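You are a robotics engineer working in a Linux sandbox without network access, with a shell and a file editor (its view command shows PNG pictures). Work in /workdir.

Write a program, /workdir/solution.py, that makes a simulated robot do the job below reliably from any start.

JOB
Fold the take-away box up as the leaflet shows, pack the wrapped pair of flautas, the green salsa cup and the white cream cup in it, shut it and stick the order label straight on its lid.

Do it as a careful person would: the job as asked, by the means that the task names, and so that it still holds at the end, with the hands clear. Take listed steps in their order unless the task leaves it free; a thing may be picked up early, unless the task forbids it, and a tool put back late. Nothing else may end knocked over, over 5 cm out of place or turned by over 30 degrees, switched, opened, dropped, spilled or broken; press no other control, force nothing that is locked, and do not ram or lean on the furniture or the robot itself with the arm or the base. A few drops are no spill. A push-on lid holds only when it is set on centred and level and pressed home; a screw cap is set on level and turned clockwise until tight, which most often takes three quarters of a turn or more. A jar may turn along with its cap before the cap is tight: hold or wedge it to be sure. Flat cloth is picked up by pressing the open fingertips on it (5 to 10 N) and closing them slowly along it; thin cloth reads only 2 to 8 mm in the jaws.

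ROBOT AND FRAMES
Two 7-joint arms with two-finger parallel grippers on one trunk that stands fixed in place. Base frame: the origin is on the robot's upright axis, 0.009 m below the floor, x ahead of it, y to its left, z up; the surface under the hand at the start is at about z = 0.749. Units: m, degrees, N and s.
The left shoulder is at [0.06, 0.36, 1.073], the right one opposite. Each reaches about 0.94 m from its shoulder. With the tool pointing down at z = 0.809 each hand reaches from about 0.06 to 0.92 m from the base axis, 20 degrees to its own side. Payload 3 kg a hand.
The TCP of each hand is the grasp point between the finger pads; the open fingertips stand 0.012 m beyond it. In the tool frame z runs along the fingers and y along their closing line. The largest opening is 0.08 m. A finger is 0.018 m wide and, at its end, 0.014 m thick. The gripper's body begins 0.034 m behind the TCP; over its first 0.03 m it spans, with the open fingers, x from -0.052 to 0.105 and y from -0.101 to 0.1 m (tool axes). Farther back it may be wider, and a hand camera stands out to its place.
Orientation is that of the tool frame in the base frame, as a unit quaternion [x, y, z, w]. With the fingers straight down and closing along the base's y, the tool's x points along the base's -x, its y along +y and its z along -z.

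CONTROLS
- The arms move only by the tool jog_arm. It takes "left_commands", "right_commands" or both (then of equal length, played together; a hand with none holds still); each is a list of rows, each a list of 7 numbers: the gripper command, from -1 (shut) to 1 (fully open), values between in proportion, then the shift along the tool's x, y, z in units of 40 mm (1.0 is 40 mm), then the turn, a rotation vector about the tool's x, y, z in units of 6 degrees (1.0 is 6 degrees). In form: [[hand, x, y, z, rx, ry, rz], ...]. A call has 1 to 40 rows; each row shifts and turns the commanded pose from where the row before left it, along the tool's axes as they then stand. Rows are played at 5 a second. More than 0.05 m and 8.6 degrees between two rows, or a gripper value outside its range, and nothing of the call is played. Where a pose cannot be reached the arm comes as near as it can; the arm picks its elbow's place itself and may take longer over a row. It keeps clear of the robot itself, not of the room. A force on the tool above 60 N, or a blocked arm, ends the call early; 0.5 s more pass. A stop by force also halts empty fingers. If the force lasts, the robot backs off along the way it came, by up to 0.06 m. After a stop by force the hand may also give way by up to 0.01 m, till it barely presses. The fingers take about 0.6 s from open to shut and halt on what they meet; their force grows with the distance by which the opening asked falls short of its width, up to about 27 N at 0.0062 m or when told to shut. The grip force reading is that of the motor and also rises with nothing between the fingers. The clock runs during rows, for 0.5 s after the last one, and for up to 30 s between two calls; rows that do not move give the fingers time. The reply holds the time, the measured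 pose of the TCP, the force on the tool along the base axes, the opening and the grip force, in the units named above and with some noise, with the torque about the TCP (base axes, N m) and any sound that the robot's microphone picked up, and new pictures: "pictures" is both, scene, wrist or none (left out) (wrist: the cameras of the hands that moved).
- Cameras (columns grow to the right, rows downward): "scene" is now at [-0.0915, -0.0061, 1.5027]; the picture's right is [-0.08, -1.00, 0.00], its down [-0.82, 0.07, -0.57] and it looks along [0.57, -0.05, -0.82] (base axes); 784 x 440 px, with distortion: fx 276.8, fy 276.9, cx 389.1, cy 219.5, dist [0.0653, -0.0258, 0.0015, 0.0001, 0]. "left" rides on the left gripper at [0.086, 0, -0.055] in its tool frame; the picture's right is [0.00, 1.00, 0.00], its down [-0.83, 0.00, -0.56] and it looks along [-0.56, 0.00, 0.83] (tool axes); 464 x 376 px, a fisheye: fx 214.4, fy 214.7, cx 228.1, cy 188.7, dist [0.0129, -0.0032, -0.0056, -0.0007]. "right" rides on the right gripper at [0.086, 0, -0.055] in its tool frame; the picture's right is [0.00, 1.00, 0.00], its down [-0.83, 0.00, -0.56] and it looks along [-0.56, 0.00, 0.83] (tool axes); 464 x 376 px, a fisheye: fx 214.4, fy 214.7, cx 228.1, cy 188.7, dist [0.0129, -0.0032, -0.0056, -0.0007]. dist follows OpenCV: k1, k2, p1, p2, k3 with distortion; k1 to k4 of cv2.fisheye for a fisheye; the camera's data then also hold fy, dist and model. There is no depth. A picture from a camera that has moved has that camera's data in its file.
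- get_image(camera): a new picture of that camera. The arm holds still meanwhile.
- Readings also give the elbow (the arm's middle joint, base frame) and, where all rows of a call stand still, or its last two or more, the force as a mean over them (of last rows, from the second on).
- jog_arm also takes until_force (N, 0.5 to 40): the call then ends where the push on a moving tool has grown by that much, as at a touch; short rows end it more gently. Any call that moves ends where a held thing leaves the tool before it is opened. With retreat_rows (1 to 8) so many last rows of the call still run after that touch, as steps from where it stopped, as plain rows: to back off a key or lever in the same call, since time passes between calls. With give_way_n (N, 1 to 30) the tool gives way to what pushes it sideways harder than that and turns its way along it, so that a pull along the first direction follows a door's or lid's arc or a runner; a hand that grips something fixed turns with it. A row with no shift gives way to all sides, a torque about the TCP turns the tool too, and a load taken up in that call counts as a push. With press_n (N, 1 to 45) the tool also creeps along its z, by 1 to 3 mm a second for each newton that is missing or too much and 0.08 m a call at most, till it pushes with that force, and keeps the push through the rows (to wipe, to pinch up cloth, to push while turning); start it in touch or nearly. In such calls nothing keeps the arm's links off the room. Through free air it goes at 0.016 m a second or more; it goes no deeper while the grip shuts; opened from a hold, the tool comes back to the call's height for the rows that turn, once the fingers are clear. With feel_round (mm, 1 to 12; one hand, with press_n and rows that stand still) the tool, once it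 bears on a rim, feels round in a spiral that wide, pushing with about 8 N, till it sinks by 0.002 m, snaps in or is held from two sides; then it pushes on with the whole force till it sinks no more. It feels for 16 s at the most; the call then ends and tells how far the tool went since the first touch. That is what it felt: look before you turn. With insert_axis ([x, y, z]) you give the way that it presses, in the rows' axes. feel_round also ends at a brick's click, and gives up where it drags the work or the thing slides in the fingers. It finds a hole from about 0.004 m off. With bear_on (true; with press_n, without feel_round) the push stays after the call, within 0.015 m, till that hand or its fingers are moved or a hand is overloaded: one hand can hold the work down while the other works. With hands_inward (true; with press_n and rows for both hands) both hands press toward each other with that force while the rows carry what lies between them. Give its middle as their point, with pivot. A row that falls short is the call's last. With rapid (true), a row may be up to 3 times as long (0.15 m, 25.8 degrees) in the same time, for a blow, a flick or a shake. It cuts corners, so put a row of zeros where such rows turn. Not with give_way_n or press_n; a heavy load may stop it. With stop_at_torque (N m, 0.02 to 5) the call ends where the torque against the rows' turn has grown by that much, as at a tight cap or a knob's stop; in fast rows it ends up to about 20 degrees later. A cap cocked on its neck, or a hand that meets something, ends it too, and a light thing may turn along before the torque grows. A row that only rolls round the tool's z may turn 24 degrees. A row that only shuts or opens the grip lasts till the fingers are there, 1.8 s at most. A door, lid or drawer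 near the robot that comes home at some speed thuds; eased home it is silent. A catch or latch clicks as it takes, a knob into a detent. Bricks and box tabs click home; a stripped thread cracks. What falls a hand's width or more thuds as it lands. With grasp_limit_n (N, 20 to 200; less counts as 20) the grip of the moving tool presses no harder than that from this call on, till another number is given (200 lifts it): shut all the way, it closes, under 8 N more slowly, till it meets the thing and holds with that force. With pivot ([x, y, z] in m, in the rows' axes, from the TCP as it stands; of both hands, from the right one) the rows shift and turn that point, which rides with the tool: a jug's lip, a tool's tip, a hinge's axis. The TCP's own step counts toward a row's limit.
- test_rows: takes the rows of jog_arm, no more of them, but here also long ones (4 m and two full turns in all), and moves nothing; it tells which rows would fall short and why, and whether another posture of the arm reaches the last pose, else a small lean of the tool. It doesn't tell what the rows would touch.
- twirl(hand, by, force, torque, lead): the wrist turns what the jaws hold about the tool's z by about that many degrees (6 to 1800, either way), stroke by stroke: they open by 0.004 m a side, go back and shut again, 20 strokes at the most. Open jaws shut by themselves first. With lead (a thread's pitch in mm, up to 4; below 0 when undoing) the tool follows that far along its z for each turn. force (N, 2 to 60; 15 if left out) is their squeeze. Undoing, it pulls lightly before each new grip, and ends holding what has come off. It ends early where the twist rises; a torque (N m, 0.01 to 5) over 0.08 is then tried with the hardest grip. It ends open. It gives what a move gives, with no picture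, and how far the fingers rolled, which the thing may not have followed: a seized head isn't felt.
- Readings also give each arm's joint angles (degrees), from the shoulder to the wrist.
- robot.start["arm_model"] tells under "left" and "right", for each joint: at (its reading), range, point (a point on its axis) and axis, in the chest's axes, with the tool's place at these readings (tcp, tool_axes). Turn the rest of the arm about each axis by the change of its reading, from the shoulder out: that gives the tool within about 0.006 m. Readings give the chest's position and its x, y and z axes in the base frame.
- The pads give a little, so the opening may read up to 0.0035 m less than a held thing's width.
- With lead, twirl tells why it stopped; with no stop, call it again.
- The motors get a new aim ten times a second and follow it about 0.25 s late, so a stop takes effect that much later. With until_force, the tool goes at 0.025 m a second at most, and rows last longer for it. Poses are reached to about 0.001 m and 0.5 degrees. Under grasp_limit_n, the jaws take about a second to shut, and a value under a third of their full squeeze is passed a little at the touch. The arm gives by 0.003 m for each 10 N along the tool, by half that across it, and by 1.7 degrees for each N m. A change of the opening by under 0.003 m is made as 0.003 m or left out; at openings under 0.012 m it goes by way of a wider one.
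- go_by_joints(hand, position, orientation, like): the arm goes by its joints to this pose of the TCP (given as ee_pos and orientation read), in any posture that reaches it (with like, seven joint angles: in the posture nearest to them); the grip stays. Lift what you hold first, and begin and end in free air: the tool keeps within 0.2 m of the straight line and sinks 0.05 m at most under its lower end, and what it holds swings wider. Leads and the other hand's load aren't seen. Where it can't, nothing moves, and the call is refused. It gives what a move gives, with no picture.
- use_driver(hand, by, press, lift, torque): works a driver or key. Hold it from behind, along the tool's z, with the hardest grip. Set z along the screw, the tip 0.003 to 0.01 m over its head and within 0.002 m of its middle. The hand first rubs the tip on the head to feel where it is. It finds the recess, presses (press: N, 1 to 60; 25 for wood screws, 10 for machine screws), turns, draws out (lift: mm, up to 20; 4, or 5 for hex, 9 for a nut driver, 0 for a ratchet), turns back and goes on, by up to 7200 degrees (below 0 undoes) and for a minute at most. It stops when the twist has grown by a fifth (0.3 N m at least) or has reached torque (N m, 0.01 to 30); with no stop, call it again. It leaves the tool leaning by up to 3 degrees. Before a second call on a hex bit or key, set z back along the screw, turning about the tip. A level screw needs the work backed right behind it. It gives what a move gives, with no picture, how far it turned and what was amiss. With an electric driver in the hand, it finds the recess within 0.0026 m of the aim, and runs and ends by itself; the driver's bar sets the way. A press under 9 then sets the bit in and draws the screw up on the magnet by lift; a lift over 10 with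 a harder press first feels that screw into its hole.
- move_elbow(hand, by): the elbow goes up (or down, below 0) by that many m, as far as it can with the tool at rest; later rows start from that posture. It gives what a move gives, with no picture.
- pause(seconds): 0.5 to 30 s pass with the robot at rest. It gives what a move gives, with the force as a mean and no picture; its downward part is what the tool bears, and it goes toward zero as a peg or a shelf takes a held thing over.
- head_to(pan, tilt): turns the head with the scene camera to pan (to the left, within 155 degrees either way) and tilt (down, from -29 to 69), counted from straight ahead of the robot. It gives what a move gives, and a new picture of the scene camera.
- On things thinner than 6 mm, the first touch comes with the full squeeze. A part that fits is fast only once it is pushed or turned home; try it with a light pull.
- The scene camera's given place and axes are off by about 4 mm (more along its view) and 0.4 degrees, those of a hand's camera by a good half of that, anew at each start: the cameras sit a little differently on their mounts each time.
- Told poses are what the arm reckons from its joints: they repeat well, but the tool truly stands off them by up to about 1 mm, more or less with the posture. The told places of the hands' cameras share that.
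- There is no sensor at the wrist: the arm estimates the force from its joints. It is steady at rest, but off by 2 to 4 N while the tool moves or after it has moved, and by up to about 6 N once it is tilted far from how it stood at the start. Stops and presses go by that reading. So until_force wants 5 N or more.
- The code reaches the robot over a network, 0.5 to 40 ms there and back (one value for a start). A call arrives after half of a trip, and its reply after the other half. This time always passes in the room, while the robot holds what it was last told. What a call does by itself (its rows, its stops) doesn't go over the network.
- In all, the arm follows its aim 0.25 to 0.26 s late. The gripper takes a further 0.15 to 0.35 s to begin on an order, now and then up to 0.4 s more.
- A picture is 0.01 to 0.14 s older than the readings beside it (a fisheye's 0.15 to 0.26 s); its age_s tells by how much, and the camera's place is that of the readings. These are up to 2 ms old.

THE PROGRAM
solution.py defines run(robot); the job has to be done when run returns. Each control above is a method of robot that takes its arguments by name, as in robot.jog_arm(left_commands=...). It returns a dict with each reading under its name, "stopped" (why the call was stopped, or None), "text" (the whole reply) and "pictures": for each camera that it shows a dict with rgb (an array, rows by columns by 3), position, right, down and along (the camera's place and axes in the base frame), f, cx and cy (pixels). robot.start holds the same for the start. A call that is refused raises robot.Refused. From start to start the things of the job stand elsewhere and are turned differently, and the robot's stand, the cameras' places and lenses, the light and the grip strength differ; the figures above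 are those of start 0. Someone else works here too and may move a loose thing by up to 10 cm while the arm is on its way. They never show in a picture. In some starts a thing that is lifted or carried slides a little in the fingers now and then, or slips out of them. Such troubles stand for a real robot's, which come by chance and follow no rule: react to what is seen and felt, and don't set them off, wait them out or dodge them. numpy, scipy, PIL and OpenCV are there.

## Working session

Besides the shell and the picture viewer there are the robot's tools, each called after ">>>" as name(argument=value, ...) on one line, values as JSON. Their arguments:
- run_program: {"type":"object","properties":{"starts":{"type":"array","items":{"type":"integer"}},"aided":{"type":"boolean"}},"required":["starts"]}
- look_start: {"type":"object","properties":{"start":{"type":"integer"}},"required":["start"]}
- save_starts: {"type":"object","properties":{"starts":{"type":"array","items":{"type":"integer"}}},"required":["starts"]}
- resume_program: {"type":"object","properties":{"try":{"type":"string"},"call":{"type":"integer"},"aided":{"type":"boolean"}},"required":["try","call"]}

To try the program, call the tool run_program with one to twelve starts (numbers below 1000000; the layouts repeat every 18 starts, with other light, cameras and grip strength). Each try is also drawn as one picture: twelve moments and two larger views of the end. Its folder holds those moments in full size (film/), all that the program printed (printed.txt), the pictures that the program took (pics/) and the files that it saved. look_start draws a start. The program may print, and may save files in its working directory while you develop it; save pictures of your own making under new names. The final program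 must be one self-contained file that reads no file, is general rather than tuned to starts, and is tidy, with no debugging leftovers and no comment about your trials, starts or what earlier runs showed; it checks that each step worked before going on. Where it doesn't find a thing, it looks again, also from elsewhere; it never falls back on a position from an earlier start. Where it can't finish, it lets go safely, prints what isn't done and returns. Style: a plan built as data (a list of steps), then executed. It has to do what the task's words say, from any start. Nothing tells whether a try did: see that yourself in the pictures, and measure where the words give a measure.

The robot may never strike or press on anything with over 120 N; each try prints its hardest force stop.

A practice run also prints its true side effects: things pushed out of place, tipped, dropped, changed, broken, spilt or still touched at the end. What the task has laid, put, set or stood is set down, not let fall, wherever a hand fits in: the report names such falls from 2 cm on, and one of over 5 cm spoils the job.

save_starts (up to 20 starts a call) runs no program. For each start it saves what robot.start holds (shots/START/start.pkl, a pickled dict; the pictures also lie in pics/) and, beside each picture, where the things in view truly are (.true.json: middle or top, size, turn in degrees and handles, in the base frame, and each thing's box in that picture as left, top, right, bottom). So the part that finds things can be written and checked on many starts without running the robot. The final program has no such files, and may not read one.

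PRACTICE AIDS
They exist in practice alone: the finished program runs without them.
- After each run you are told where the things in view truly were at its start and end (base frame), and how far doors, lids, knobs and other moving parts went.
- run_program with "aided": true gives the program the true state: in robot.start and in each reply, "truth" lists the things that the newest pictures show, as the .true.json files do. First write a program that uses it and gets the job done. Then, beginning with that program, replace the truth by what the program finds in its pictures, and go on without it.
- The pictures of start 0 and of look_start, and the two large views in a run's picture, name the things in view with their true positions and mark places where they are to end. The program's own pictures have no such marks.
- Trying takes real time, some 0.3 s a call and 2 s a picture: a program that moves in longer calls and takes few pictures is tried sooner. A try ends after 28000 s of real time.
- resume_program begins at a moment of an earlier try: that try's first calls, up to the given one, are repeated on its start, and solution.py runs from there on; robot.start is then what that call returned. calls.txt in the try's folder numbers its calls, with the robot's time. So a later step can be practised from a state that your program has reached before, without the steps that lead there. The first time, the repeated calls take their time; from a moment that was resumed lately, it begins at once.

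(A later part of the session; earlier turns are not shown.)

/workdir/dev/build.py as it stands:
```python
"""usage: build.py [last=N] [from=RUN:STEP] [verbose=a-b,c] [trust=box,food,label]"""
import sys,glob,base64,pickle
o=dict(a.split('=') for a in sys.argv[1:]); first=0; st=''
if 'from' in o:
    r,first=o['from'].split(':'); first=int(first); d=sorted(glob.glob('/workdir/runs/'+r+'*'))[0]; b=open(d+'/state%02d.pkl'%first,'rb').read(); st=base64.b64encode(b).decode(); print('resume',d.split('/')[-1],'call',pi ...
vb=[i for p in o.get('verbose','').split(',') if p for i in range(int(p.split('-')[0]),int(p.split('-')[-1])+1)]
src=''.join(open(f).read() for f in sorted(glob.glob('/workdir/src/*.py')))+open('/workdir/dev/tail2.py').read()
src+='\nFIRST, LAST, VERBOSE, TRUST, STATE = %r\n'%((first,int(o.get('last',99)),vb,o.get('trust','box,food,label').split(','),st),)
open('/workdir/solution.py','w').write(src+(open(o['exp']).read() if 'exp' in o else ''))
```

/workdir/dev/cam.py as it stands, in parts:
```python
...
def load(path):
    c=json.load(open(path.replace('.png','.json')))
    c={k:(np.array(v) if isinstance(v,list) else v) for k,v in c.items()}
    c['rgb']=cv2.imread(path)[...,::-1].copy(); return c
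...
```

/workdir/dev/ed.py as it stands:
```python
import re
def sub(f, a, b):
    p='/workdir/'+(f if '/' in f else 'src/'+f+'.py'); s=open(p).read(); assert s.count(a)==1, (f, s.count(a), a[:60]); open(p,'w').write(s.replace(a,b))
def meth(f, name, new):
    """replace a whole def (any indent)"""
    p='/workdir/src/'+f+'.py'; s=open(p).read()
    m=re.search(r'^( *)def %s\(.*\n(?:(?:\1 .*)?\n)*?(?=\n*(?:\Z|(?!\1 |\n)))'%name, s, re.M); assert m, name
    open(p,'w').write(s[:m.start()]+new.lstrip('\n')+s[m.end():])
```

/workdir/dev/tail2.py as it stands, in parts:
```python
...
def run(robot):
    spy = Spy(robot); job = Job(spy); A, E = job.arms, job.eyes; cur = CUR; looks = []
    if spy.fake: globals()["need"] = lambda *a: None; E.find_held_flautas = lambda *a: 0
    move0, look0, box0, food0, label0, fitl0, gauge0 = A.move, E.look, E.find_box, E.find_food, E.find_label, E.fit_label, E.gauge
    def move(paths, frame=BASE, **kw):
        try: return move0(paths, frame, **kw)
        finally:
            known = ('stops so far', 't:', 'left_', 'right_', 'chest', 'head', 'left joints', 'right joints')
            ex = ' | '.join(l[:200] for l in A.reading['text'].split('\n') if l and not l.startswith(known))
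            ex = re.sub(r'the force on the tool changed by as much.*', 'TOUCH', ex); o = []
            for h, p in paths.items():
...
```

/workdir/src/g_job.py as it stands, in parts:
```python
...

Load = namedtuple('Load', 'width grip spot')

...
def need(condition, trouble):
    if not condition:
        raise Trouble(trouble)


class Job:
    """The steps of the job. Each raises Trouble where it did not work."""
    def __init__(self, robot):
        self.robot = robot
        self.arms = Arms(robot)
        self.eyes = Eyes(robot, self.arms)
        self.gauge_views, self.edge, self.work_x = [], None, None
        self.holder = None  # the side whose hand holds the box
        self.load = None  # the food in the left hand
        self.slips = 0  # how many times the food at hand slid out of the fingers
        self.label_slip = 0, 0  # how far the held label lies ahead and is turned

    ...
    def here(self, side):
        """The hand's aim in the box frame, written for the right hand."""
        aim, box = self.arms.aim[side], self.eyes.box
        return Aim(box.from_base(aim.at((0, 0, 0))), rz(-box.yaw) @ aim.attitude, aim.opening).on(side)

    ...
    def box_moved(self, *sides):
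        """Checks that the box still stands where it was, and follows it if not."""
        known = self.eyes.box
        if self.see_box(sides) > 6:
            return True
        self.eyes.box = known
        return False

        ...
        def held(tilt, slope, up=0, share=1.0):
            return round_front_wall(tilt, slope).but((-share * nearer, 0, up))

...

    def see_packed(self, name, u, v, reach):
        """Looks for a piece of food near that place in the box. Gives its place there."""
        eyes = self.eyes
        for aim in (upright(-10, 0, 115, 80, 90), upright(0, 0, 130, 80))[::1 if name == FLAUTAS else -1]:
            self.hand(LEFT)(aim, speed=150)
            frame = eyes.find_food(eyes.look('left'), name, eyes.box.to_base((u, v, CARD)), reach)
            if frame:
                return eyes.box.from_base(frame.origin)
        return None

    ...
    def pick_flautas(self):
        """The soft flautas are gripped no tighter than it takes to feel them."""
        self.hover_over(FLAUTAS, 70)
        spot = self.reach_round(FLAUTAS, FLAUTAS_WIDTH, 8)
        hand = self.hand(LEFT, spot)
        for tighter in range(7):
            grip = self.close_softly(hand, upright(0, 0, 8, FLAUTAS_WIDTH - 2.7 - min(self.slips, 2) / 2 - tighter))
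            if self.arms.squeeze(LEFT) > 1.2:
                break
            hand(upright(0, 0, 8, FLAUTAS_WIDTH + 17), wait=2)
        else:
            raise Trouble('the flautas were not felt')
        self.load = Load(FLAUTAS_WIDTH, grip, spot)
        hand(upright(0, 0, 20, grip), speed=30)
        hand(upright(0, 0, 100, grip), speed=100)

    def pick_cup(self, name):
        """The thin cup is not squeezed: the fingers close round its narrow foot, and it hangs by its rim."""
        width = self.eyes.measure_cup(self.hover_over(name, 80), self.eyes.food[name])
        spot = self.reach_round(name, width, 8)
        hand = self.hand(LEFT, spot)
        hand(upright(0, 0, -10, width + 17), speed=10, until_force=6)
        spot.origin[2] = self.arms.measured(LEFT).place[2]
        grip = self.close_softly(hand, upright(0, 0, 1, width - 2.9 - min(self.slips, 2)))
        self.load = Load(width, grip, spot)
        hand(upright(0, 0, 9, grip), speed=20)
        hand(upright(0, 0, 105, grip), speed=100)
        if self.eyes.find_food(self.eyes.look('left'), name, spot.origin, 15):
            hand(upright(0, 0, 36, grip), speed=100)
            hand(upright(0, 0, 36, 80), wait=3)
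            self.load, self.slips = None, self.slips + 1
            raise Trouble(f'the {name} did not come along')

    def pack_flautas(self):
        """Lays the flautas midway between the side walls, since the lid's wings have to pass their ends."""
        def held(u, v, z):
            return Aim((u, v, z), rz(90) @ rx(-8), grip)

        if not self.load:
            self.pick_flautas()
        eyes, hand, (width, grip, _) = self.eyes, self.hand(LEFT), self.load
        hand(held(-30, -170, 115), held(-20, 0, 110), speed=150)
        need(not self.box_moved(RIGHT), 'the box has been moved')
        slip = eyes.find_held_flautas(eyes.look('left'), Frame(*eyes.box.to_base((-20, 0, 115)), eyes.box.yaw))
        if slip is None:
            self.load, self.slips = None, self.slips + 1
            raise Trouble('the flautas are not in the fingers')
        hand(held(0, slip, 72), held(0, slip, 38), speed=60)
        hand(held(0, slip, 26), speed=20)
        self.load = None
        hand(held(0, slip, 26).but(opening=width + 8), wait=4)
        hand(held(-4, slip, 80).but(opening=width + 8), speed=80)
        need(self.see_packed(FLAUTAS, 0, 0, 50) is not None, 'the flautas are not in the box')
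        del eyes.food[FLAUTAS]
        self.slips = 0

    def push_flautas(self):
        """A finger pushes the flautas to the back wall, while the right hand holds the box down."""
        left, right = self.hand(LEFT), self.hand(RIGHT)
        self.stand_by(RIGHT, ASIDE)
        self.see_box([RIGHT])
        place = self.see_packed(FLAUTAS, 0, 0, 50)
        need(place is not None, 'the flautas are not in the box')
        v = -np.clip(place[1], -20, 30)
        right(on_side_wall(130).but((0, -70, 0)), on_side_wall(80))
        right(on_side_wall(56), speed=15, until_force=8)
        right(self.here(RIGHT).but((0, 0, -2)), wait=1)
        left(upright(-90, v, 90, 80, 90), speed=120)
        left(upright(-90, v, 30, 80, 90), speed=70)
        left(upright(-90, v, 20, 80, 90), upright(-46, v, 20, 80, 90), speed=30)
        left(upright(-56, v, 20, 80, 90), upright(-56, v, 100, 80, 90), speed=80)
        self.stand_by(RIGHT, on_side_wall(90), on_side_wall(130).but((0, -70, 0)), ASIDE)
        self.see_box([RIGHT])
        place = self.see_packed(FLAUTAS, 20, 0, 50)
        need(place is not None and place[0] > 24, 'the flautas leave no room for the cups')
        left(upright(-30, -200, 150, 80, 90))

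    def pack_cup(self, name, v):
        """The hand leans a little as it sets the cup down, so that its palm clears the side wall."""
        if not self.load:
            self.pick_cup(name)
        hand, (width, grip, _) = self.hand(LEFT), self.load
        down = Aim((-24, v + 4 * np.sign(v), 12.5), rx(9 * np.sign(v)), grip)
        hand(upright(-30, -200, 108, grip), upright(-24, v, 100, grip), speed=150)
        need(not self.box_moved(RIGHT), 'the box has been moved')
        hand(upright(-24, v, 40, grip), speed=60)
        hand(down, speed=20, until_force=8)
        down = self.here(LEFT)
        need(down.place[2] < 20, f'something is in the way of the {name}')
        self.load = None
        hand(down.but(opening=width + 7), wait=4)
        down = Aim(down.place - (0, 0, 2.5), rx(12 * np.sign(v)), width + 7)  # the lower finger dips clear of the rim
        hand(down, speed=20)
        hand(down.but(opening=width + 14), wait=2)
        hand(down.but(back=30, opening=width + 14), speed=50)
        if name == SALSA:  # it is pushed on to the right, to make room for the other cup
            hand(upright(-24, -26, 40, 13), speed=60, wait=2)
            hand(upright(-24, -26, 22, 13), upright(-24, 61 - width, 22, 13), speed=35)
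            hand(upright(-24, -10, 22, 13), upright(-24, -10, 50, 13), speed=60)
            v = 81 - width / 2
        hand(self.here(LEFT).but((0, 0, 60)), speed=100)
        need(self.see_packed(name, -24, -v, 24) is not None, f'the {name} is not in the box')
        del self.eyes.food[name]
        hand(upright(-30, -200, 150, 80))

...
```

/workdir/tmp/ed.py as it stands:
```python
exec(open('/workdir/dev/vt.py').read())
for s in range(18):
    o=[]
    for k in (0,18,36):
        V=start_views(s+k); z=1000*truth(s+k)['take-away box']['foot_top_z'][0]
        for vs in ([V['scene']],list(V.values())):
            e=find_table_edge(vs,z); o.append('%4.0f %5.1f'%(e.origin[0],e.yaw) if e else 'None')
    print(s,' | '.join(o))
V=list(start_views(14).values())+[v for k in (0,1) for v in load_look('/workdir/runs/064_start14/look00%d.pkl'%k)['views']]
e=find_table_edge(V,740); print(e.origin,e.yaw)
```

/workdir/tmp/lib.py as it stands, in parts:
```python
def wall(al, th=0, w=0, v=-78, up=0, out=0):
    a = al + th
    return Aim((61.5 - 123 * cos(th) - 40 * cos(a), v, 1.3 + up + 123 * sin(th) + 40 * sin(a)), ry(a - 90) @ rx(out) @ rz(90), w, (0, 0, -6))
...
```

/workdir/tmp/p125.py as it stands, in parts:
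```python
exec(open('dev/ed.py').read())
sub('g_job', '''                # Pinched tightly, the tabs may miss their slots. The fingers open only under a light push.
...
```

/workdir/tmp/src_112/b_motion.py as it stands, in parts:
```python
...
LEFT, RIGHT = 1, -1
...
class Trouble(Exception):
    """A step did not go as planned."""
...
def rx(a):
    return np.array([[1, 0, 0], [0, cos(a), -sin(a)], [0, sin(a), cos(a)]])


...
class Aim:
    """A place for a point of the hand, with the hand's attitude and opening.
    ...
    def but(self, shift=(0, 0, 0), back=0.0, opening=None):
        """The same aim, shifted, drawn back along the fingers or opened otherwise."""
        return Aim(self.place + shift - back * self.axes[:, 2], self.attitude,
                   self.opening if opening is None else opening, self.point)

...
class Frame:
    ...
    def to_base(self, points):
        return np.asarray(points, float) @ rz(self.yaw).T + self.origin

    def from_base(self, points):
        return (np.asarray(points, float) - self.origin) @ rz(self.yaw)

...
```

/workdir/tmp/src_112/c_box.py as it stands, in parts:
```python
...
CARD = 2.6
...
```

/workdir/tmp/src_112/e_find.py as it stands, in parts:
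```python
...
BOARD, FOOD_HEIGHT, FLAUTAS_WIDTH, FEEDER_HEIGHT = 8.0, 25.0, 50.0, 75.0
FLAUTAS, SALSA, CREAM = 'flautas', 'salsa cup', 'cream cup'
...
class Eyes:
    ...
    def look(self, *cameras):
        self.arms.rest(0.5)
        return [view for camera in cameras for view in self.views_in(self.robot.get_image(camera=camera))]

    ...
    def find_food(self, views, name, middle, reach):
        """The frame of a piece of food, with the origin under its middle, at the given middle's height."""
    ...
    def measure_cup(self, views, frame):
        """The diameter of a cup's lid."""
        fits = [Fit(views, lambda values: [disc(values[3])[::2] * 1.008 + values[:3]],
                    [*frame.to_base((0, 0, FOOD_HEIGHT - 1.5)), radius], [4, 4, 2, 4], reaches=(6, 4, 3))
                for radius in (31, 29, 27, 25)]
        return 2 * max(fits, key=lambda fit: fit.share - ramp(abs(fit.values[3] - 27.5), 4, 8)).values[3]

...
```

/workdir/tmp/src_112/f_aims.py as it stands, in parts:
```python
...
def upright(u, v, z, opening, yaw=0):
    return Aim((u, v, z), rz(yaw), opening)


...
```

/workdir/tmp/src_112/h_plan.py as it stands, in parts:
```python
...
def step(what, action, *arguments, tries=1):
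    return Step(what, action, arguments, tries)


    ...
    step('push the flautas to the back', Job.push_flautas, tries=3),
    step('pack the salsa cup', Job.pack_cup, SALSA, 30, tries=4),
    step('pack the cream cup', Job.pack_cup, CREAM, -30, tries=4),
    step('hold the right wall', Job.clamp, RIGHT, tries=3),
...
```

```bash
cd /workdir && cat > tmp/p129.py <<'EOF'
exec(open('dev/ed.py').read())
sub('g_job', "Load = namedtuple('Load', 'width grip spot')", "Load = namedtuple('Load', 'grip spot')")
sub('g_job', "        self.slips = 0  # how many", "        self.cup_width = None\n        self.slips = 0  # how many")
sub('g_job', "Load(FLAUTAS_WIDTH, grip, spot)", "Load(grip, spot)")
sub('g_job', "Load(width, grip, spot)", "Load(grip, spot)")
sub('g_job', "        width = self.eyes.measure_cup(", "        self.cup_width = width = self.eyes.measure_cup(")
sub('g_job', "        eyes, hand, (width, grip, _) = self.eyes, self.hand(LEFT), self.load", "        eyes, hand, grip = self.eyes, self.hand(LEFT), self.load.grip")
sub('g_job', """        hand(held(0, slip, 26).but(opening=width + 8), wait=4)
        hand(held(-4, slip, 80).but(opening=width + 8), speed=80)
        need(self.see_packed(FLAUTAS, 0, 0, 50) is not None, 'the flautas are not in the box')
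        del eyes.food[FLAUTAS]
        self.slips = 0
""", """        hand(held(0, slip, 26).but(opening=FLAUTAS_WIDTH + 8), wait=4)
        hand(held(-4, slip, 80).but(opening=FLAUTAS_WIDTH + 8), speed=80)
        self.note_packed(FLAUTAS, 0, 0)
""")
meth('g_job', 'see_packed', '''    def see_packed(self, name, u, v):
        """Looks for a piece of food near that place in the box. Gives its place there."""
        eyes = self.eyes
        for aim in (upright(-10, 0, 115, 80, 90), upright(0, 0, 130, 80))[::1 if name == FLAUTAS else -1]:
            self.hand(LEFT)(aim, speed=150)
            frame = eyes.find_food(eyes.look('left'), name, eyes.box.to_base((u, v, CARD)), 50 if name == FLAUTAS else 28)
            if frame:
                return eyes.box.from_base(frame.origin)
        raise Trouble(f'no {name} to be seen in the box')

    def note_packed(self, name, u, v):
        self.see_packed(name, u, v)
        del self.eyes.food[name]
        self.slips = 0
''')
sub('g_job', """        place = self.see_packed(FLAUTAS, 0, 0, 50)
        need(place is not None, 'the flautas are not in the box')
        v = -np.clip(place[1], -20, 30)
""", """        v = -np.clip(self.see_packed(FLAUTAS, 0, 0)[1], -20, 30)
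""")
sub('g_job', """        place = self.see_packed(FLAUTAS, 20, 0, 50)
        need(place is not None and place[0] > 24, 'the flautas leave no room for the cups')
""", """        need(self.see_packed(FLAUTAS, 20, 0)[0] > 24, 'the flautas leave no room for the cups')
""")
meth('g_job', 'pack_cup', '''    def pack_cup(self, name, side):
        """Sets a cup down on that side of the box. The hand leans a little, so that its palm clears the wall."""
        def leaning(z, lean, opening):
            return Aim((-24, -34 * side, z), rx(-lean * side), opening)

        if not self.load:
            self.pick_cup(name)
        hand, width, grip = self.hand(LEFT), self.cup_width, self.load.grip
        hand(upright(-30, -200, 108, grip), upright(-24, -30 * side, 100, grip), speed=150)
        need(not self.box_moved(RIGHT), 'the box has been moved')
        hand(upright(-24, -30 * side, 40, grip), speed=60)
        hand(leaning(12.5, 9, grip), speed=20, until_force=8)
        z = self.here(LEFT).place[2]
        need(z < 20, f'something is in the way of the {name}')
        self.load = None
        hand(leaning(z, 9, width + 7), wait=4)
        hand(leaning(z - 2.3, 10, width + 7), speed=20)  # the lower finger dips clear of the rim
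        hand(leaning(z - 2.3, 10, width + 14), wait=2)
        hand(leaning(z, 10, width + 14).but(back=28), speed=50)
        hand(self.here(LEFT).but((0, 0, 60)), speed=100)
        self.note_packed(name, -24, 32 * side)
        hand(upright(-30, -200, 150, 80))

    def push_salsa(self):
        """The fingers push the salsa cup on to the right, to make room for the other cup."""
        hand, end = self.hand(LEFT), 61 - self.cup_width
        start = -self.see_packed(SALSA, -24, -40)[1] - 57
        hand(upright(-24, start, 100, 13), upright(-24, start, 40, 13), speed=80, wait=1)
        need(not hand(upright(-24, start, 22, 13), speed=25, until_force=8), 'there is no room beside the salsa cup')
        hand(upright(-24, end, 22, 13), speed=35)
        hand(upright(-24, end - 12, 22, 13), upright(-24, end - 12, 100, 13), speed=60)
        need(self.see_packed(SALSA, -24, -50)[1] < -44, 'the salsa cup leaves no room for the other one')
        hand(upright(-30, -200, 150, 80))
''')
sub('h_plan', """Job.pack_cup, SALSA, 30, tries=4),
""", """Job.pack_cup, SALSA, RIGHT, tries=4),
    step('push the salsa cup aside', Job.push_salsa, tries=3),
""")
sub('h_plan', "CREAM, -30,", "CREAM, LEFT,")
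EOF
python tmp/p129.py && cat dev/dryall.sh dev/sum.sh && grep -h 'cup D' runs/11[268]*/log.txt | awk '{print $4, $3-$4}' | sort | awk '{a[$1]=a[$1]" "$2} END {for (k in a) print k, a[k]}' | sort
```

```text
# per layout: worst warning of each kind per step
mkdir -p /workdir/tmp/d; cd /workdir
for n in ${@:-$(seq 0 17)}; do echo $n; done | xargs -P2 -I{} sh -c 'mkdir -p tmp/d/{}; WD=/workdir/tmp/d/{} python dev/fake.py {} > tmp/d/{}.txt 2>&1'
python - $@ <<'P'
import re,sys
for n in sys.argv[1:] or range(18):
    w={};s=0;x=''
    for l in open(f'/workdir/tmp/d/{n}.txt'):
        if l.startswith('=='): s=int(l.split()[1]); what=l
        if 'TROUBLE' in l or 'Error' in l: x+=l
        for k,v,p in re.findall(r'(\w+):(-?\d+)\(([^)]*)\)',l):
            if k=='food' and 'pack' in what or k=='feeder' and 'take the label' in what and p[1]=='f': continue
            if (s,k) not in w or int(v)<w[s,k][0]: w[s,k]=(int(v),p)
    print(n,'|',' '.join('%d:%s%d(%s)'%(*k,*v) for k,v in w.items()),x)
P
# short summary of the last N runs: steps reached, troubles, odd replies
for d in $(ls -d /workdir/runs/* | tail -${1:-1}); do echo "#### $(basename $d)"; awk '/^==/{s=$2; w=$0} /TROUBLE|FAILED|stopped|short|thud|crack|Error|reach|clear|cup D/{if($1!="==" && $0 !~ /TOUCH|left the tool/) {sub(/hand out of reach, approached as far as the arm can/,"SHORT"); print s":"substr($0,1,190)}} END{if($1!="END")print w; else print $0}' $d/log.txt | tr -s ' '; done
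50.0  -0.2 0 0 0.4 0.5 0.6
51.0  0.8 0.9
52.0  -0.4 -0.6 -0.8 0 0.1 0.2 0.3 0.3
53.0  -0.1 -0.3 -0.3 0 0.3 0.5 0.6 0.6
54.0  -0.1 -0.1 0 0.1 0.1 0.1 0.3 0.4 0.4 0.7
57.0  -0.1 -0.1 -0.2 -0.4 -0.5 -0.6 -1.1 -1.3 0 0 0.2 0.2 0.4 0.6
58.0  -0.3 -0.4 -0.7 -1.3 -2 -2.2 0.5 0.8 1 1.2
59.0  -0.6 -0.7 0.1 0.3
```

```bash
cd /workdir && grep -n 'grasp_force' dev/fake.py | cut -c1-200; sed -i 's/if spy.fake: globals()\["need"\] = lambda \*a: None;/if spy.fake: A.squeeze = lambda s: 2; globals()["need"] = lambda *a: None;/' dev/tail2.py && python dev/build.py && sh dev/dryall.sh 0 5; python dev/build.py trust=
```

```text
99:            r.update({h+'_ee_pos':s.cmd[h][0],h+'_orientation':Rot.from_matrix(s.cmd[h][1]).as_quat(),h+'_force':[0,0,0],h+'_grasp_force':0,h+'_gripper_width':s.w[h]/1000,h+'_joint angles':to_read(
0 | 2:platform3(lfB) 5:joint1(r4) 5:IK-10() 7:feeder12(rw7) 27:joint4(l4) 30:joint4(r4) 
5 | 2:platform8(lfB) 5:joint1(r4) 5:IK-1() 7:feeder7(rw7) 30:joint2(r4) 
```

>>> run_program(starts=[36,24,38,39,42,43,44,45,46,47,48,49], aided=true)

```text
start 36: the program ran to its end; ended at 691 s after 471 calls; force stops 0; side effects: none; picture: runs/129_start36/film.png
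truly, at the start (base frame, m): take-away box middle [0.387, -0.082, 0.75], turned -80.0 degrees; wrapped pair of flautas middle [0.486, 0.282, 0.77], turned -81.0 degrees; take-away box inside top [0.391, -0.081, 0.752], turned -80.0 degrees; green salsa cup middle [0.379, 0.308, 0.769], turned -81.0 degrees; white cream cup middle [0.393, 0.223, 0.769], turned -81.0 degrees; order label middle [0.407, -0.47, 0.824], turned -85.0 degrees; pink prep board middle [0.428, 0.272, 0.753], turned -81.0 degrees; take-away box right lid wing middle [0.588, -0.159, 0.75], turned to 0.0 degrees (shut 90.0, open 0.0); box leaflet middle [0.822, -0.069, 0.881], turned -96.0 degrees; take-away box right back ear middle [0.498, -0.187, 0.75], turned to 0.0 degrees (shut 90.0, open 0.0); take-away box left inner wall middle [0.353, 0.115, 0.75], turned to 0.0 degrees (shut 90.0, open 0.0); striped tortilla cloth middle [0.624, 0.428, 0.767], its own corners [[0.728, 0.387, 0.753], [0.68, 0.469, 0.755], [0.574, 0.402, 0.756], [0.661, 0.422, 0.771]], 19% lying open; take-away box lid middle [0.568, -0.051, 0.75], turned to -0.0 degrees (shut 90.0, open 0.0); take-away box left back ear middle [0.456, 0.054, 0.75], turned to 0.0 degrees (shut 90.0, open 0.0); take-away box left wall top middle [0.359, 0.081, 0.75], turned to 0.0 degrees (shut 90.0, open 0.0); take-away box tuck flap middle [0.655, -0.036, 0.75], turned to -0.0 degrees (shut 90.0, open 0.0)
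truly, at the end (base frame, m): order label middle [0.421, -0.016, 0.813], turned -91.0 degrees; take-away box right wall top middle [0.417, -0.075, 0.813], turned to 90.2 degrees (shut 90.0, open 0.0); take-away box lid middle [0.417, 0.02, 0.811], turned to 91.5 degrees (shut 90.0, open 0.0); take-away box left wall top middle [0.417, 0.115, 0.813], turned to 90.0 degrees (shut 90.0, open 0.0); take-away box back wall middle [0.478, 0.02, 0.782], turned to 90.7 degrees (shut 90.0, open 0.0); take-away box right outer wall middle [0.417, -0.078, 0.782], turned to 89.6 degrees (shut 90.0, open 0.0); take-away box right lid wing middle [0.417, -0.067, 0.787], turned to 89.0 degrees (shut 90.0, open 0.0); take-away box right inner wall middle [0.417, -0.071, 0.782], turned to 89.1 degrees (shut 90.0, open 0.0); take-away box left inner wall middle [0.417, 0.112, 0.782], turned to 89.4 degrees (shut 90.0, open 0.0); take-away box left outer wall middle [0.417, 0.119, 0.782], turned to 89.6 degrees (shut 90.0, open 0.0); take-away box tuck flap middle [0.358, 0.02, 0.78], turned to 88.1 degrees (shut 90.0, open 0.0); take-away box front wall middle [0.355, 0.02, 0.781], turned to 89.4 degrees (shut 90.0, open 0.0); pink prep board middle [0.428, 0.272, 0.753], turned -81.0 degrees; label feeder middle [0.433, -0.468, 0.786], turned -85.0 degrees; box leaflet middle [0.822, -0.069, 0.881], turned -96.0 degrees; striped tortilla cloth middle [0.624, 0.428, 0.767], its own corners [[0.728, 0.387, 0.753], [0.68, 0.469, 0.755], [0.574, 0.402, 0.756], [0.661, 0.422, 0.771]], 19% lying open
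truly, parts that move: take-away box right lid wing turns from 90 (shut) to 0 (open) degrees: 0 at the start, -0.2 to 145.8 on the way, 89 at the end; take-away box right back ear turns from 90 (shut) to 0 (open) degrees: 0 at the start, 0 to 131 on the way, 89.5 at the end; take-away box left inner wall turns from 90 (shut) to 0 (open) degrees: 0 at the start, 0 to 109.1 on the way, 89.4 at the end; take-away box lid turns from 90 (shut) to 0 (open) degrees: -0 at the start, -99.2 to 91.5 on the way, 91.5 at the end; take-away box left back ear turns from 90 (shut) to 0 (open) degrees: 0 at the start, -0.1 to 135.4 on the way, 89.5 at the end; take-away box left wall top turns from 90 (shut) to 0 (open) degrees: 0 at the start, 0 to 99.3 on the way, 90 at the end; take-away box tuck flap turns from 90 (shut) to 0 (open) degrees: -0 at the start, -0 to 124.1 on the way, 88.1 at the end; take-away box right inner wall turns from 90 (shut) to 0 (open) degrees: 0 at the start, 0 to 109.3 on the way, 89.1 at the end

start 24: the program ran to its end; ended at 699 s after 484 calls; force stops 0; side effects: none; picture: runs/129_start24/film.png
truly, at the start (base frame, m): take-away box middle [0.438, -0.119, 0.732], turned -45.0 degrees; wrapped pair of flautas middle [0.424, 0.421, 0.753], turned -25.0 degrees; take-away box inside top [0.44, -0.116, 0.734], turned -45.0 degrees; green salsa cup middle [0.351, 0.355, 0.752], turned -25.0 degrees; white cream cup middle [0.421, 0.323, 0.752], turned -25.0 degrees; order label middle [0.381, -0.426, 0.806], turned -105.0 degrees; take-away box right back ear middle [0.589, -0.139, 0.732], turned to 0.0 degrees (shut 90.0, open 0.0); take-away box right lid wing middle [0.646, -0.064, 0.732], turned to 0.0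 degrees (shut 90.0, open 0.0); take-away box right wall top middle [0.555, -0.234, 0.732], turned to 0.0 degrees (shut 90.0, open 0.0); take-away box right outer wall middle [0.53, -0.21, 0.732], turned to 0.0 degrees (shut 90.0, open 0.0); take-away box right inner wall middle [0.58, -0.258, 0.732], turned to 0.0 degrees (shut 90.0, open 0.0); box leaflet middle [0.855, -0.06, 0.864], turned -82.0 degrees; take-away box back wall middle [0.503, -0.052, 0.732], turned to -0.0 degrees (shut 90.0, open 0.0); take-away box lid middle [0.567, 0.013, 0.732], turned to 0.0 degrees (shut 90.0, open 0.0); pink prep board middle [0.402, 0.374, 0.735], turned -25.0 degrees; striped tortilla cloth middle [0.652, 0.457, 0.749], its own corners [[0.755, 0.413, 0.735], [0.709, 0.497, 0.738], [0.602, 0.433, 0.739], [0.689, 0.45, 0.753]], 19% lying open
truly, at the end (base frame, m): order label middle [0.433, 0.033, 0.795], turned -91.0 degrees; take-away box right wall top middle [0.43, -0.026, 0.796], turned to 83.7 degrees (shut 90.0, open 0.0); take-away box lid middle [0.431, 0.07, 0.793], turned to 91.5 degrees (shut 90.0, open 0.0); take-away box left wall top middle [0.432, 0.165, 0.796], turned to 89.2 degrees (shut 90.0, open 0.0); take-away box back wall middle [0.492, 0.069, 0.764], turned to 90.7 degrees (shut 90.0, open 0.0); take-away box right outer wall middle [0.43, -0.029, 0.764], turned to 89.6 degrees (shut 90.0, open 0.0); take-away box right lid wing middle [0.431, -0.018, 0.77], turned to 89.1 degrees (shut 90.0, open 0.0); take-away box right inner wall middle [0.43, -0.022, 0.765], turned to 95.6 degrees (shut 90.0, open 0.0); take-away box left inner wall middle [0.432, 0.161, 0.765], turned to 90.1 degrees (shut 90.0, open 0.0); take-away box left outer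 wall middle [0.432, 0.168, 0.764], turned to 89.6 degrees (shut 90.0, open 0.0); take-away box tuck flap middle [0.372, 0.07, 0.763], turned to 88.1 degrees (shut 90.0, open 0.0); take-away box front wall middle [0.369, 0.07, 0.764], turned to 89.4 degrees (shut 90.0, open 0.0); label feeder middle [0.406, -0.433, 0.768], turned -105.0 degrees; pink prep board middle [0.402, 0.374, 0.735], turned -25.0 degrees; box leaflet middle [0.855, -0.06, 0.864], turned -82.0 degrees; striped tortilla cloth middle [0.652, 0.457, 0.749], its own corners [[0.755, 0.413, 0.735], [0.709, 0.497, 0.738], [0.602, 0.433, 0.739], [0.689, 0.45, 0.753]], 19% lying open
truly, parts that move: take-away box right back ear turns from 90 (shut) to 0 (open) degrees: 0 at the start, 0 to 129.9 on the way, 89.6 at the end; take-away box right lid wing turns from 90 (shut) to 0 (open) degrees: 0 at the start, 0 to 147.8 on the way, 89.1 at the end; take-away box right wall top turns from 90 (shut) to 0 (open) degrees: 0 at the start, -0.1 to 99.5 on the way, 83.7 at the end; take-away box right outer wall turns from 90 (shut) to 0 (open) degrees: 0 at the start, -0.2 to 91 on the way, 89.6 at the end; take-away box right inner wall turns from 90 (shut) to 0 (open) degrees: 0 at the start, -0.1 to 107 on the way, 95.6 at the end; take-away box back wall turns from 90 (shut) to 0 (open) degrees: -0 at the start, -0 to 134.4 on the way, 90.7 at the end; take-away box lid turns from 90 (shut) to 0 (open) degrees: 0 at the start, -99.9 to 91.5 on the way, 91.5 at the end; take-away box right front ear turns from 90 (shut) to 0 (open) degrees: -0 at the start, -0.5 to 140.1 on the way, 89.5 at the end

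start 38: the program ran to its end; ended at 701 s after 478 calls; force stops 0; side effects: none; picture: runs/129_start38/film.png
truly, at the start (base frame, m): take-away box middle [0.484, -0.249, 0.751], turned -120.0 degrees; wrapped pair of flautas middle [0.453, 0.158, 0.77], turned 64.0 degrees; take-away box inside top [0.487, -0.251, 0.753], turned -120.0 degrees; green salsa cup middle [0.526, 0.074, 0.769], turned 64.0 degrees; white cream cup middle [0.563, 0.151, 0.769], turned 64.0 degrees; order label middle [0.526, -0.589, 0.825], turned -68.0 degrees; pink prep board middle [0.506, 0.132, 0.754], turned 64.0 degrees; take-away box left front ear middle [0.467, -0.097, 0.751], turned to -0.0 degrees (shut 90.0, open 0.0); take-away box left inner wall middle [0.585, -0.077, 0.751], turned to 0.0 degrees (shut 90.0, open 0.0); take-away box left wall top middle [0.568, -0.107, 0.751], turned to 0.0 degrees (shut 90.0, open 0.0); take-away box left outer wall middle [0.55, -0.137, 0.751], turned to 0.0 degrees (shut 90.0, open 0.0); take-away box right back ear middle [0.501, -0.401, 0.751], turned to 0.0 degrees (shut 90.0, open 0.0); take-away box right lid wing middle [0.588, -0.438, 0.751], turned to 0.0 degrees (shut 90.0, open 0.0); label feeder middle [0.55, -0.579, 0.787], turned -68.0 degrees; take-away box back wall middle [0.564, -0.296, 0.751], turned to -0.0 degrees (shut 90.0, open 0.0); take-away box lid middle [0.643, -0.342, 0.751], turned to 0.0 degrees (shut 90.0, open 0.0)
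truly, at the end (base frame, m): order label middle [0.445, -0.168, 0.814], turned -91.0 degrees; take-away box right wall top middle [0.446, -0.228, 0.815], turned to 87.6 degrees (shut 90.0, open 0.0); take-away box lid middle [0.447, -0.133, 0.812], turned to 91.5 degrees (shut 90.0, open 0.0); take-away box left wall top middle [0.446, -0.037, 0.815], turned to 87.8 degrees (shut 90.0, open 0.0); take-away box back wall middle [0.507, -0.133, 0.783], turned to 90.7 degrees (shut 90.0, open 0.0); take-away box right outer wall middle [0.446, -0.231, 0.783], turned to 89.6 degrees (shut 90.0, open 0.0); take-away box right lid wing middle [0.446, -0.22, 0.789], turned to 89.1 degrees (shut 90.0, open 0.0); take-away box right inner wall middle [0.446, -0.224, 0.784], turned to 91.7 degrees (shut 90.0, open 0.0); take-away box left lid wing middle [0.447, -0.045, 0.789], turned to 89.1 degrees (shut 90.0, open 0.0); take-away box left inner wall middle [0.446, -0.041, 0.784], turned to 91.5 degrees (shut 90.0, open 0.0); take-away box left outer wall middle [0.446, -0.034, 0.783], turned to 89.6 degrees (shut 90.0, open 0.0); take-away box tuck flap middle [0.387, -0.132, 0.782], turned to 88.1 degrees (shut 90.0, open 0.0); take-away box front wall middle [0.384, -0.132, 0.783], turned to 89.4 degrees (shut 90.0, open 0.0); label feeder middle [0.55, -0.579, 0.787], turned -68.0 degrees; pink prep board middle [0.506, 0.134, 0.754], turned 64.0 degrees; box leaflet middle [0.913, -0.268, 0.883], turned -96.0 degrees
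truly, parts that move: take-away box left front ear turns from 90 (shut) to 0 (open) degrees: -0 at the start, -0 to 140.3 on the way, 89.5 at the end; take-away box left inner wall turns from 90 (shut) to 0 (open) degrees: 0 at the start, 0 to 110.1 on the way, 91.5 at the end; take-away box left wall top turns from 90 (shut) to 0 (open) degrees: 0 at the start, 0 to 98.9 on the way, 87.8 at the end; take-away box left outer wall turns from 90 (shut) to 0 (open) degrees: 0 at the start, -0.4 to 90.4 on the way, 89.6 at the end; take-away box right back ear turns from 90 (shut) to 0 (open) degrees: 0 at the start, 0 to 131.2 on the way, 89.5 at the end; take-away box right lid wing turns from 90 (shut) to 0 (open) degrees: 0 at the start, 0 to 142.6 on the way, 89.1 at the end; take-away box back wall turns from 90 (shut) to 0 (open) degrees: -0 at the start, -0 to 135.1 on the way, 90.7 at the end; take-away box lid turns from 90 (shut) to 0 (open) degrees: 0 at the start, -99.8 to 91.5 on the way, 91.5 at the end

start 39: the program ran to its end; ended at 714 s after 485 calls; force stops 0; side effects: none; picture: runs/129_start39/film.png
truly, at the start (base frame, m): take-away box middle [0.405, -0.004, 0.738], turned -112.0 degrees; wrapped pair of flautas middle [0.313, 0.335, 0.758], turned 85.0 degrees; take-away box inside top [0.408, -0.006, 0.74], turned -112.0 degrees; green salsa cup middle [0.408, 0.286, 0.757], turned 85.0 degrees; white cream cup middle [0.415, 0.367, 0.757], turned 85.0 degrees; order label middle [0.51, -0.446, 0.812], turned -47.0 degrees; take-away box lid middle [0.576, -0.073, 0.738], turned to -0.0 degrees (shut 90.0, open 0.0); take-away box tuck flap middle [0.657, -0.106, 0.738], turned to -0.0 degrees (shut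 90.0, open 0.0); take-away box right lid wing middle [0.535, -0.176, 0.738], turned to 0.0 degrees (shut 90.0, open 0.0); take-away box back wall middle [0.491, -0.039, 0.738], turned to -0.0 degrees (shut 90.0, open 0.0); take-away box left lid wing middle [0.618, 0.029, 0.738], turned to 0.0 degrees (shut 90.0, open 0.0); take-away box right back ear middle [0.444, -0.152, 0.738], turned to 0.0 degrees (shut 90.0, open 0.0); take-away box left back ear middle [0.535, 0.075, 0.738], turned to 0.0 degrees (shut 90.0, open 0.0); take-away box right outer wall middle [0.356, -0.125, 0.738], turned to 0.0 degrees (shut 90.0, open 0.0); take-away box left outer wall middle [0.453, 0.117, 0.738], turned to 0.0 degrees (shut 90.0, open 0.0); take-away box right wall top middle [0.343, -0.157, 0.738], turned to 0.0 degrees (shut 90.0, open 0.0)
truly, at the end (base frame, m): order label middle [0.446, -0.023, 0.801], turned -90.0 degrees; take-away box right wall top middle [0.444, -0.083, 0.801], turned to 88.4 degrees (shut 90.0, open 0.0); take-away box lid middle [0.444, 0.012, 0.799], turned to 91.5 degrees (shut 90.0, open 0.0); take-away box left wall top middle [0.443, 0.107, 0.801], turned to 87.0 degrees (shut 90.0, open 0.0); take-away box back wall middle [0.504, 0.012, 0.77], turned to 90.7 degrees (shut 90.0, open 0.0); take-away box right outer wall middle [0.444, -0.086, 0.77], turned to 89.6 degrees (shut 90.0, open 0.0); take-away box right lid wing middle [0.445, -0.075, 0.775], turned to 89.1 degrees (shut 90.0, open 0.0); take-away box right inner wall middle [0.444, -0.079, 0.77], turned to 91.0 degrees (shut 90.0, open 0.0); take-away box left inner wall middle [0.443, 0.103, 0.77], turned to 92.3 degrees (shut 90.0, open 0.0); take-away box left outer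 wall middle [0.443, 0.111, 0.77], turned to 89.6 degrees (shut 90.0, open 0.0); take-away box tuck flap middle [0.385, 0.012, 0.768], turned to 88.1 degrees (shut 90.0, open 0.0); take-away box front wall middle [0.381, 0.012, 0.769], turned to 89.4 degrees (shut 90.0, open 0.0); label feeder middle [0.53, -0.428, 0.774], turned -47.0 degrees; box leaflet middle [0.871, 0.044, 0.869], turned -70.0 degrees; pink prep board middle [0.37, 0.33, 0.741], turned 85.0 degrees
truly, parts that move: take-away box lid turns from 90 (shut) to 0 (open) degrees: -0 at the start, -99.2 to 91.5 on the way, 91.5 at the end; take-away box tuck flap turns from 90 (shut) to 0 (open) degrees: -0 at the start, -0 to 124.2 on the way, 88.1 at the end; take-away box right lid wing turns from 90 (shut) to 0 (open) degrees: 0 at the start, -0.3 to 145.9 on the way, 89.1 at the end; take-away box back wall turns from 90 (shut) to 0 (open) degrees: -0 at the start, -0 to 135 on the way, 90.7 at the end; take-away box left lid wing turns from 90 (shut) to 0 (open) degrees: 0 at the start, -3.9 to 145.7 on the way, 89.1 at the end; take-away box right back ear turns from 90 (shut) to 0 (open) degrees: 0 at the start, 0 to 129.4 on the way, 89.5 at the end; take-away box left back ear turns from 90 (shut) to 0 (open) degrees: 0 at the start, 0 to 136.1 on the way, 89.5 at the end; take-away box right outer wall turns from 90 (shut) to 0 (open) degrees: 0 at the start, -0.1 to 90.9 on the way, 89.6 at the end

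start 42: the program ran to its end; ended at 706 s after 483 calls; force stops 0; side effects: none; picture: runs/129_start42/film.png
truly, at the start (base frame, m): take-away box middle [0.438, -0.119, 0.732], turned -45.0 degrees; wrapped pair of flautas middle [0.424, 0.421, 0.753], turned -25.0 degrees; take-away box inside top [0.44, -0.116, 0.734], turned -45.0 degrees; green salsa cup middle [0.351, 0.355, 0.752], turned -25.0 degrees; white cream cup middle [0.421, 0.323, 0.752], turned -25.0 degrees; order label middle [0.381, -0.426, 0.806], turned -105.0 degrees; take-away box right back ear middle [0.589, -0.139, 0.732], turned to 0.0 degrees (shut 90.0, open 0.0); take-away box back wall middle [0.503, -0.052, 0.732], turned to -0.0 degrees (shut 90.0, open 0.0); take-away box right outer wall middle [0.53, -0.21, 0.732], turned to 0.0 degrees (shut 90.0, open 0.0); take-away box right wall top middle [0.555, -0.234, 0.732], turned to 0.0 degrees (shut 90.0, open 0.0); take-away box right lid wing middle [0.646, -0.064, 0.732], turned to 0.0 degrees (shut 90.0, open 0.0); take-away box lid middle [0.567, 0.013, 0.732], turned to 0.0 degrees (shut 90.0, open 0.0); take-away box right inner wall middle [0.58, -0.258, 0.732], turned to 0.0 degrees (shut 90.0, open 0.0); take-away box right front ear middle [0.461, -0.27, 0.732], turned to -0.0 degrees (shut 90.0, open 0.0); take-away box front wall middle [0.373, -0.185, 0.732], turned to 0.0 degrees (shut 90.0, open 0.0); pink prep board middle [0.402, 0.374, 0.735], turned -25.0 degrees
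truly, at the end (base frame, m): order label middle [0.438, 0.033, 0.795], turned -91.0 degrees; take-away box right wall top middle [0.432, -0.026, 0.796], turned to 89.0 degrees (shut 90.0, open 0.0); take-away box lid middle [0.435, 0.069, 0.793], turned to 91.5 degrees (shut 90.0, open 0.0); take-away box left wall top middle [0.437, 0.164, 0.796], turned to 90.0 degrees (shut 90.0, open 0.0); take-away box back wall middle [0.496, 0.067, 0.764], turned to 90.7 degrees (shut 90.0, open 0.0); take-away box right outer wall middle [0.432, -0.03, 0.764], turned to 89.6 degrees (shut 90.0, open 0.0); take-away box right lid wing middle [0.433, -0.018, 0.77], turned to 89.1 degrees (shut 90.0, open 0.0); take-away box right inner wall middle [0.432, -0.022, 0.765], turned to 90.3 degrees (shut 90.0, open 0.0); take-away box left inner wall middle [0.437, 0.16, 0.765], turned to 89.4 degrees (shut 90.0, open 0.0); take-away box left outer wall middle [0.437, 0.167, 0.764], turned to 89.6 degrees (shut 90.0, open 0.0); take-away box tuck flap middle [0.376, 0.071, 0.763], turned to 88.1 degrees (shut 90.0, open 0.0); take-away box front wall middle [0.373, 0.071, 0.764], turned to 89.4 degrees (shut 90.0, open 0.0); label feeder middle [0.406, -0.433, 0.768], turned -105.0 degrees; pink prep board middle [0.402, 0.374, 0.735], turned -25.0 degrees; box leaflet middle [0.855, -0.06, 0.864], turned -82.0 degrees; striped tortilla cloth middle [0.652, 0.457, 0.749], its own corners [[0.755, 0.413, 0.735], [0.709, 0.497, 0.738], [0.602, 0.433, 0.739], [0.689, 0.45, 0.753]], 19% lying open
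truly, parts that move: take-away box right back ear turns from 90 (shut) to 0 (open) degrees: 0 at the start, 0 to 130.1 on the way, 89.5 at the end; take-away box back wall turns from 90 (shut) to 0 (open) degrees: -0 at the start, -0 to 134.5 on the way, 90.7 at the end; take-away box right outer wall turns from 90 (shut) to 0 (open) degrees: 0 at the start, 0 to 90.8 on the way, 89.6 at the end; take-away box right wall top turns from 90 (shut) to 0 (open) degrees: 0 at the start, 0 to 99.2 on the way, 89 at the end; take-away box right lid wing turns from 90 (shut) to 0 (open) degrees: 0 at the start, 0 to 145.3 on the way, 89.1 at the end; take-away box lid turns from 90 (shut) to 0 (open) degrees: 0 at the start, -99.1 to 91.5 on the way, 91.5 at the end; take-away box right inner wall turns from 90 (shut) to 0 (open) degrees: 0 at the start, 0 to 110.2 on the way, 90.3 at the end; take-away box right front ear turns from 90 (shut) to 0 (open) degrees: -0 at the start, -0 to 139.7 on the way, 89.5 at the end

start 43: the program ran to its end; ended at 690 s after 469 calls; force stops 0; side effects: none; picture: runs/129_start43/film.png
truly, at the start (base frame, m): take-away box middle [0.571, -0.103, 0.742], turned -148.0 degrees; wrapped pair of flautas middle [0.519, 0.273, 0.761], turned 2.0 degrees; take-away box inside top [0.573, -0.106, 0.743], turned -148.0 degrees; green salsa cup middle [0.48, 0.174, 0.761], turned 2.0 degrees; white cream cup middle [0.565, 0.177, 0.761], turned 2.0 degrees; order label middle [0.439, -0.562, 0.815], turned -115.0 degrees; pink prep board middle [0.521, 0.217, 0.744], turned 2.0 degrees; take-away box left front ear middle [0.627, 0.04, 0.742], turned to -0.0 degrees (shut 90.0, open 0.0); take-away box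 front wall middle [0.522, -0.024, 0.742], turned to 0.0 degrees (shut 90.0, open 0.0); take-away box right back ear middle [0.515, -0.245, 0.742], turned to 0.0 degrees (shut 90.0, open 0.0); take-away box back wall middle [0.62, -0.182, 0.742], turned to -0.0 degrees (shut 90.0, open 0.0); take-away box right lid wing middle [0.574, -0.318, 0.742], turned to 0.0 degrees (shut 90.0, open 0.0); take-away box lid middle [0.668, -0.26, 0.742], turned to 0.0 degrees (shut 90.0, open 0.0); take-away box right outer wall middle [0.46, -0.171, 0.742], turned to 0.0 degrees (shut 90.0, open 0.0); take-away box right wall top middle [0.431, -0.189, 0.742], turned to 0.0 degrees (shut 90.0, open 0.0); take-away box left outer wall middle [0.682, -0.035, 0.742], turned to 0.0 degrees (shut 90.0, open 0.0)
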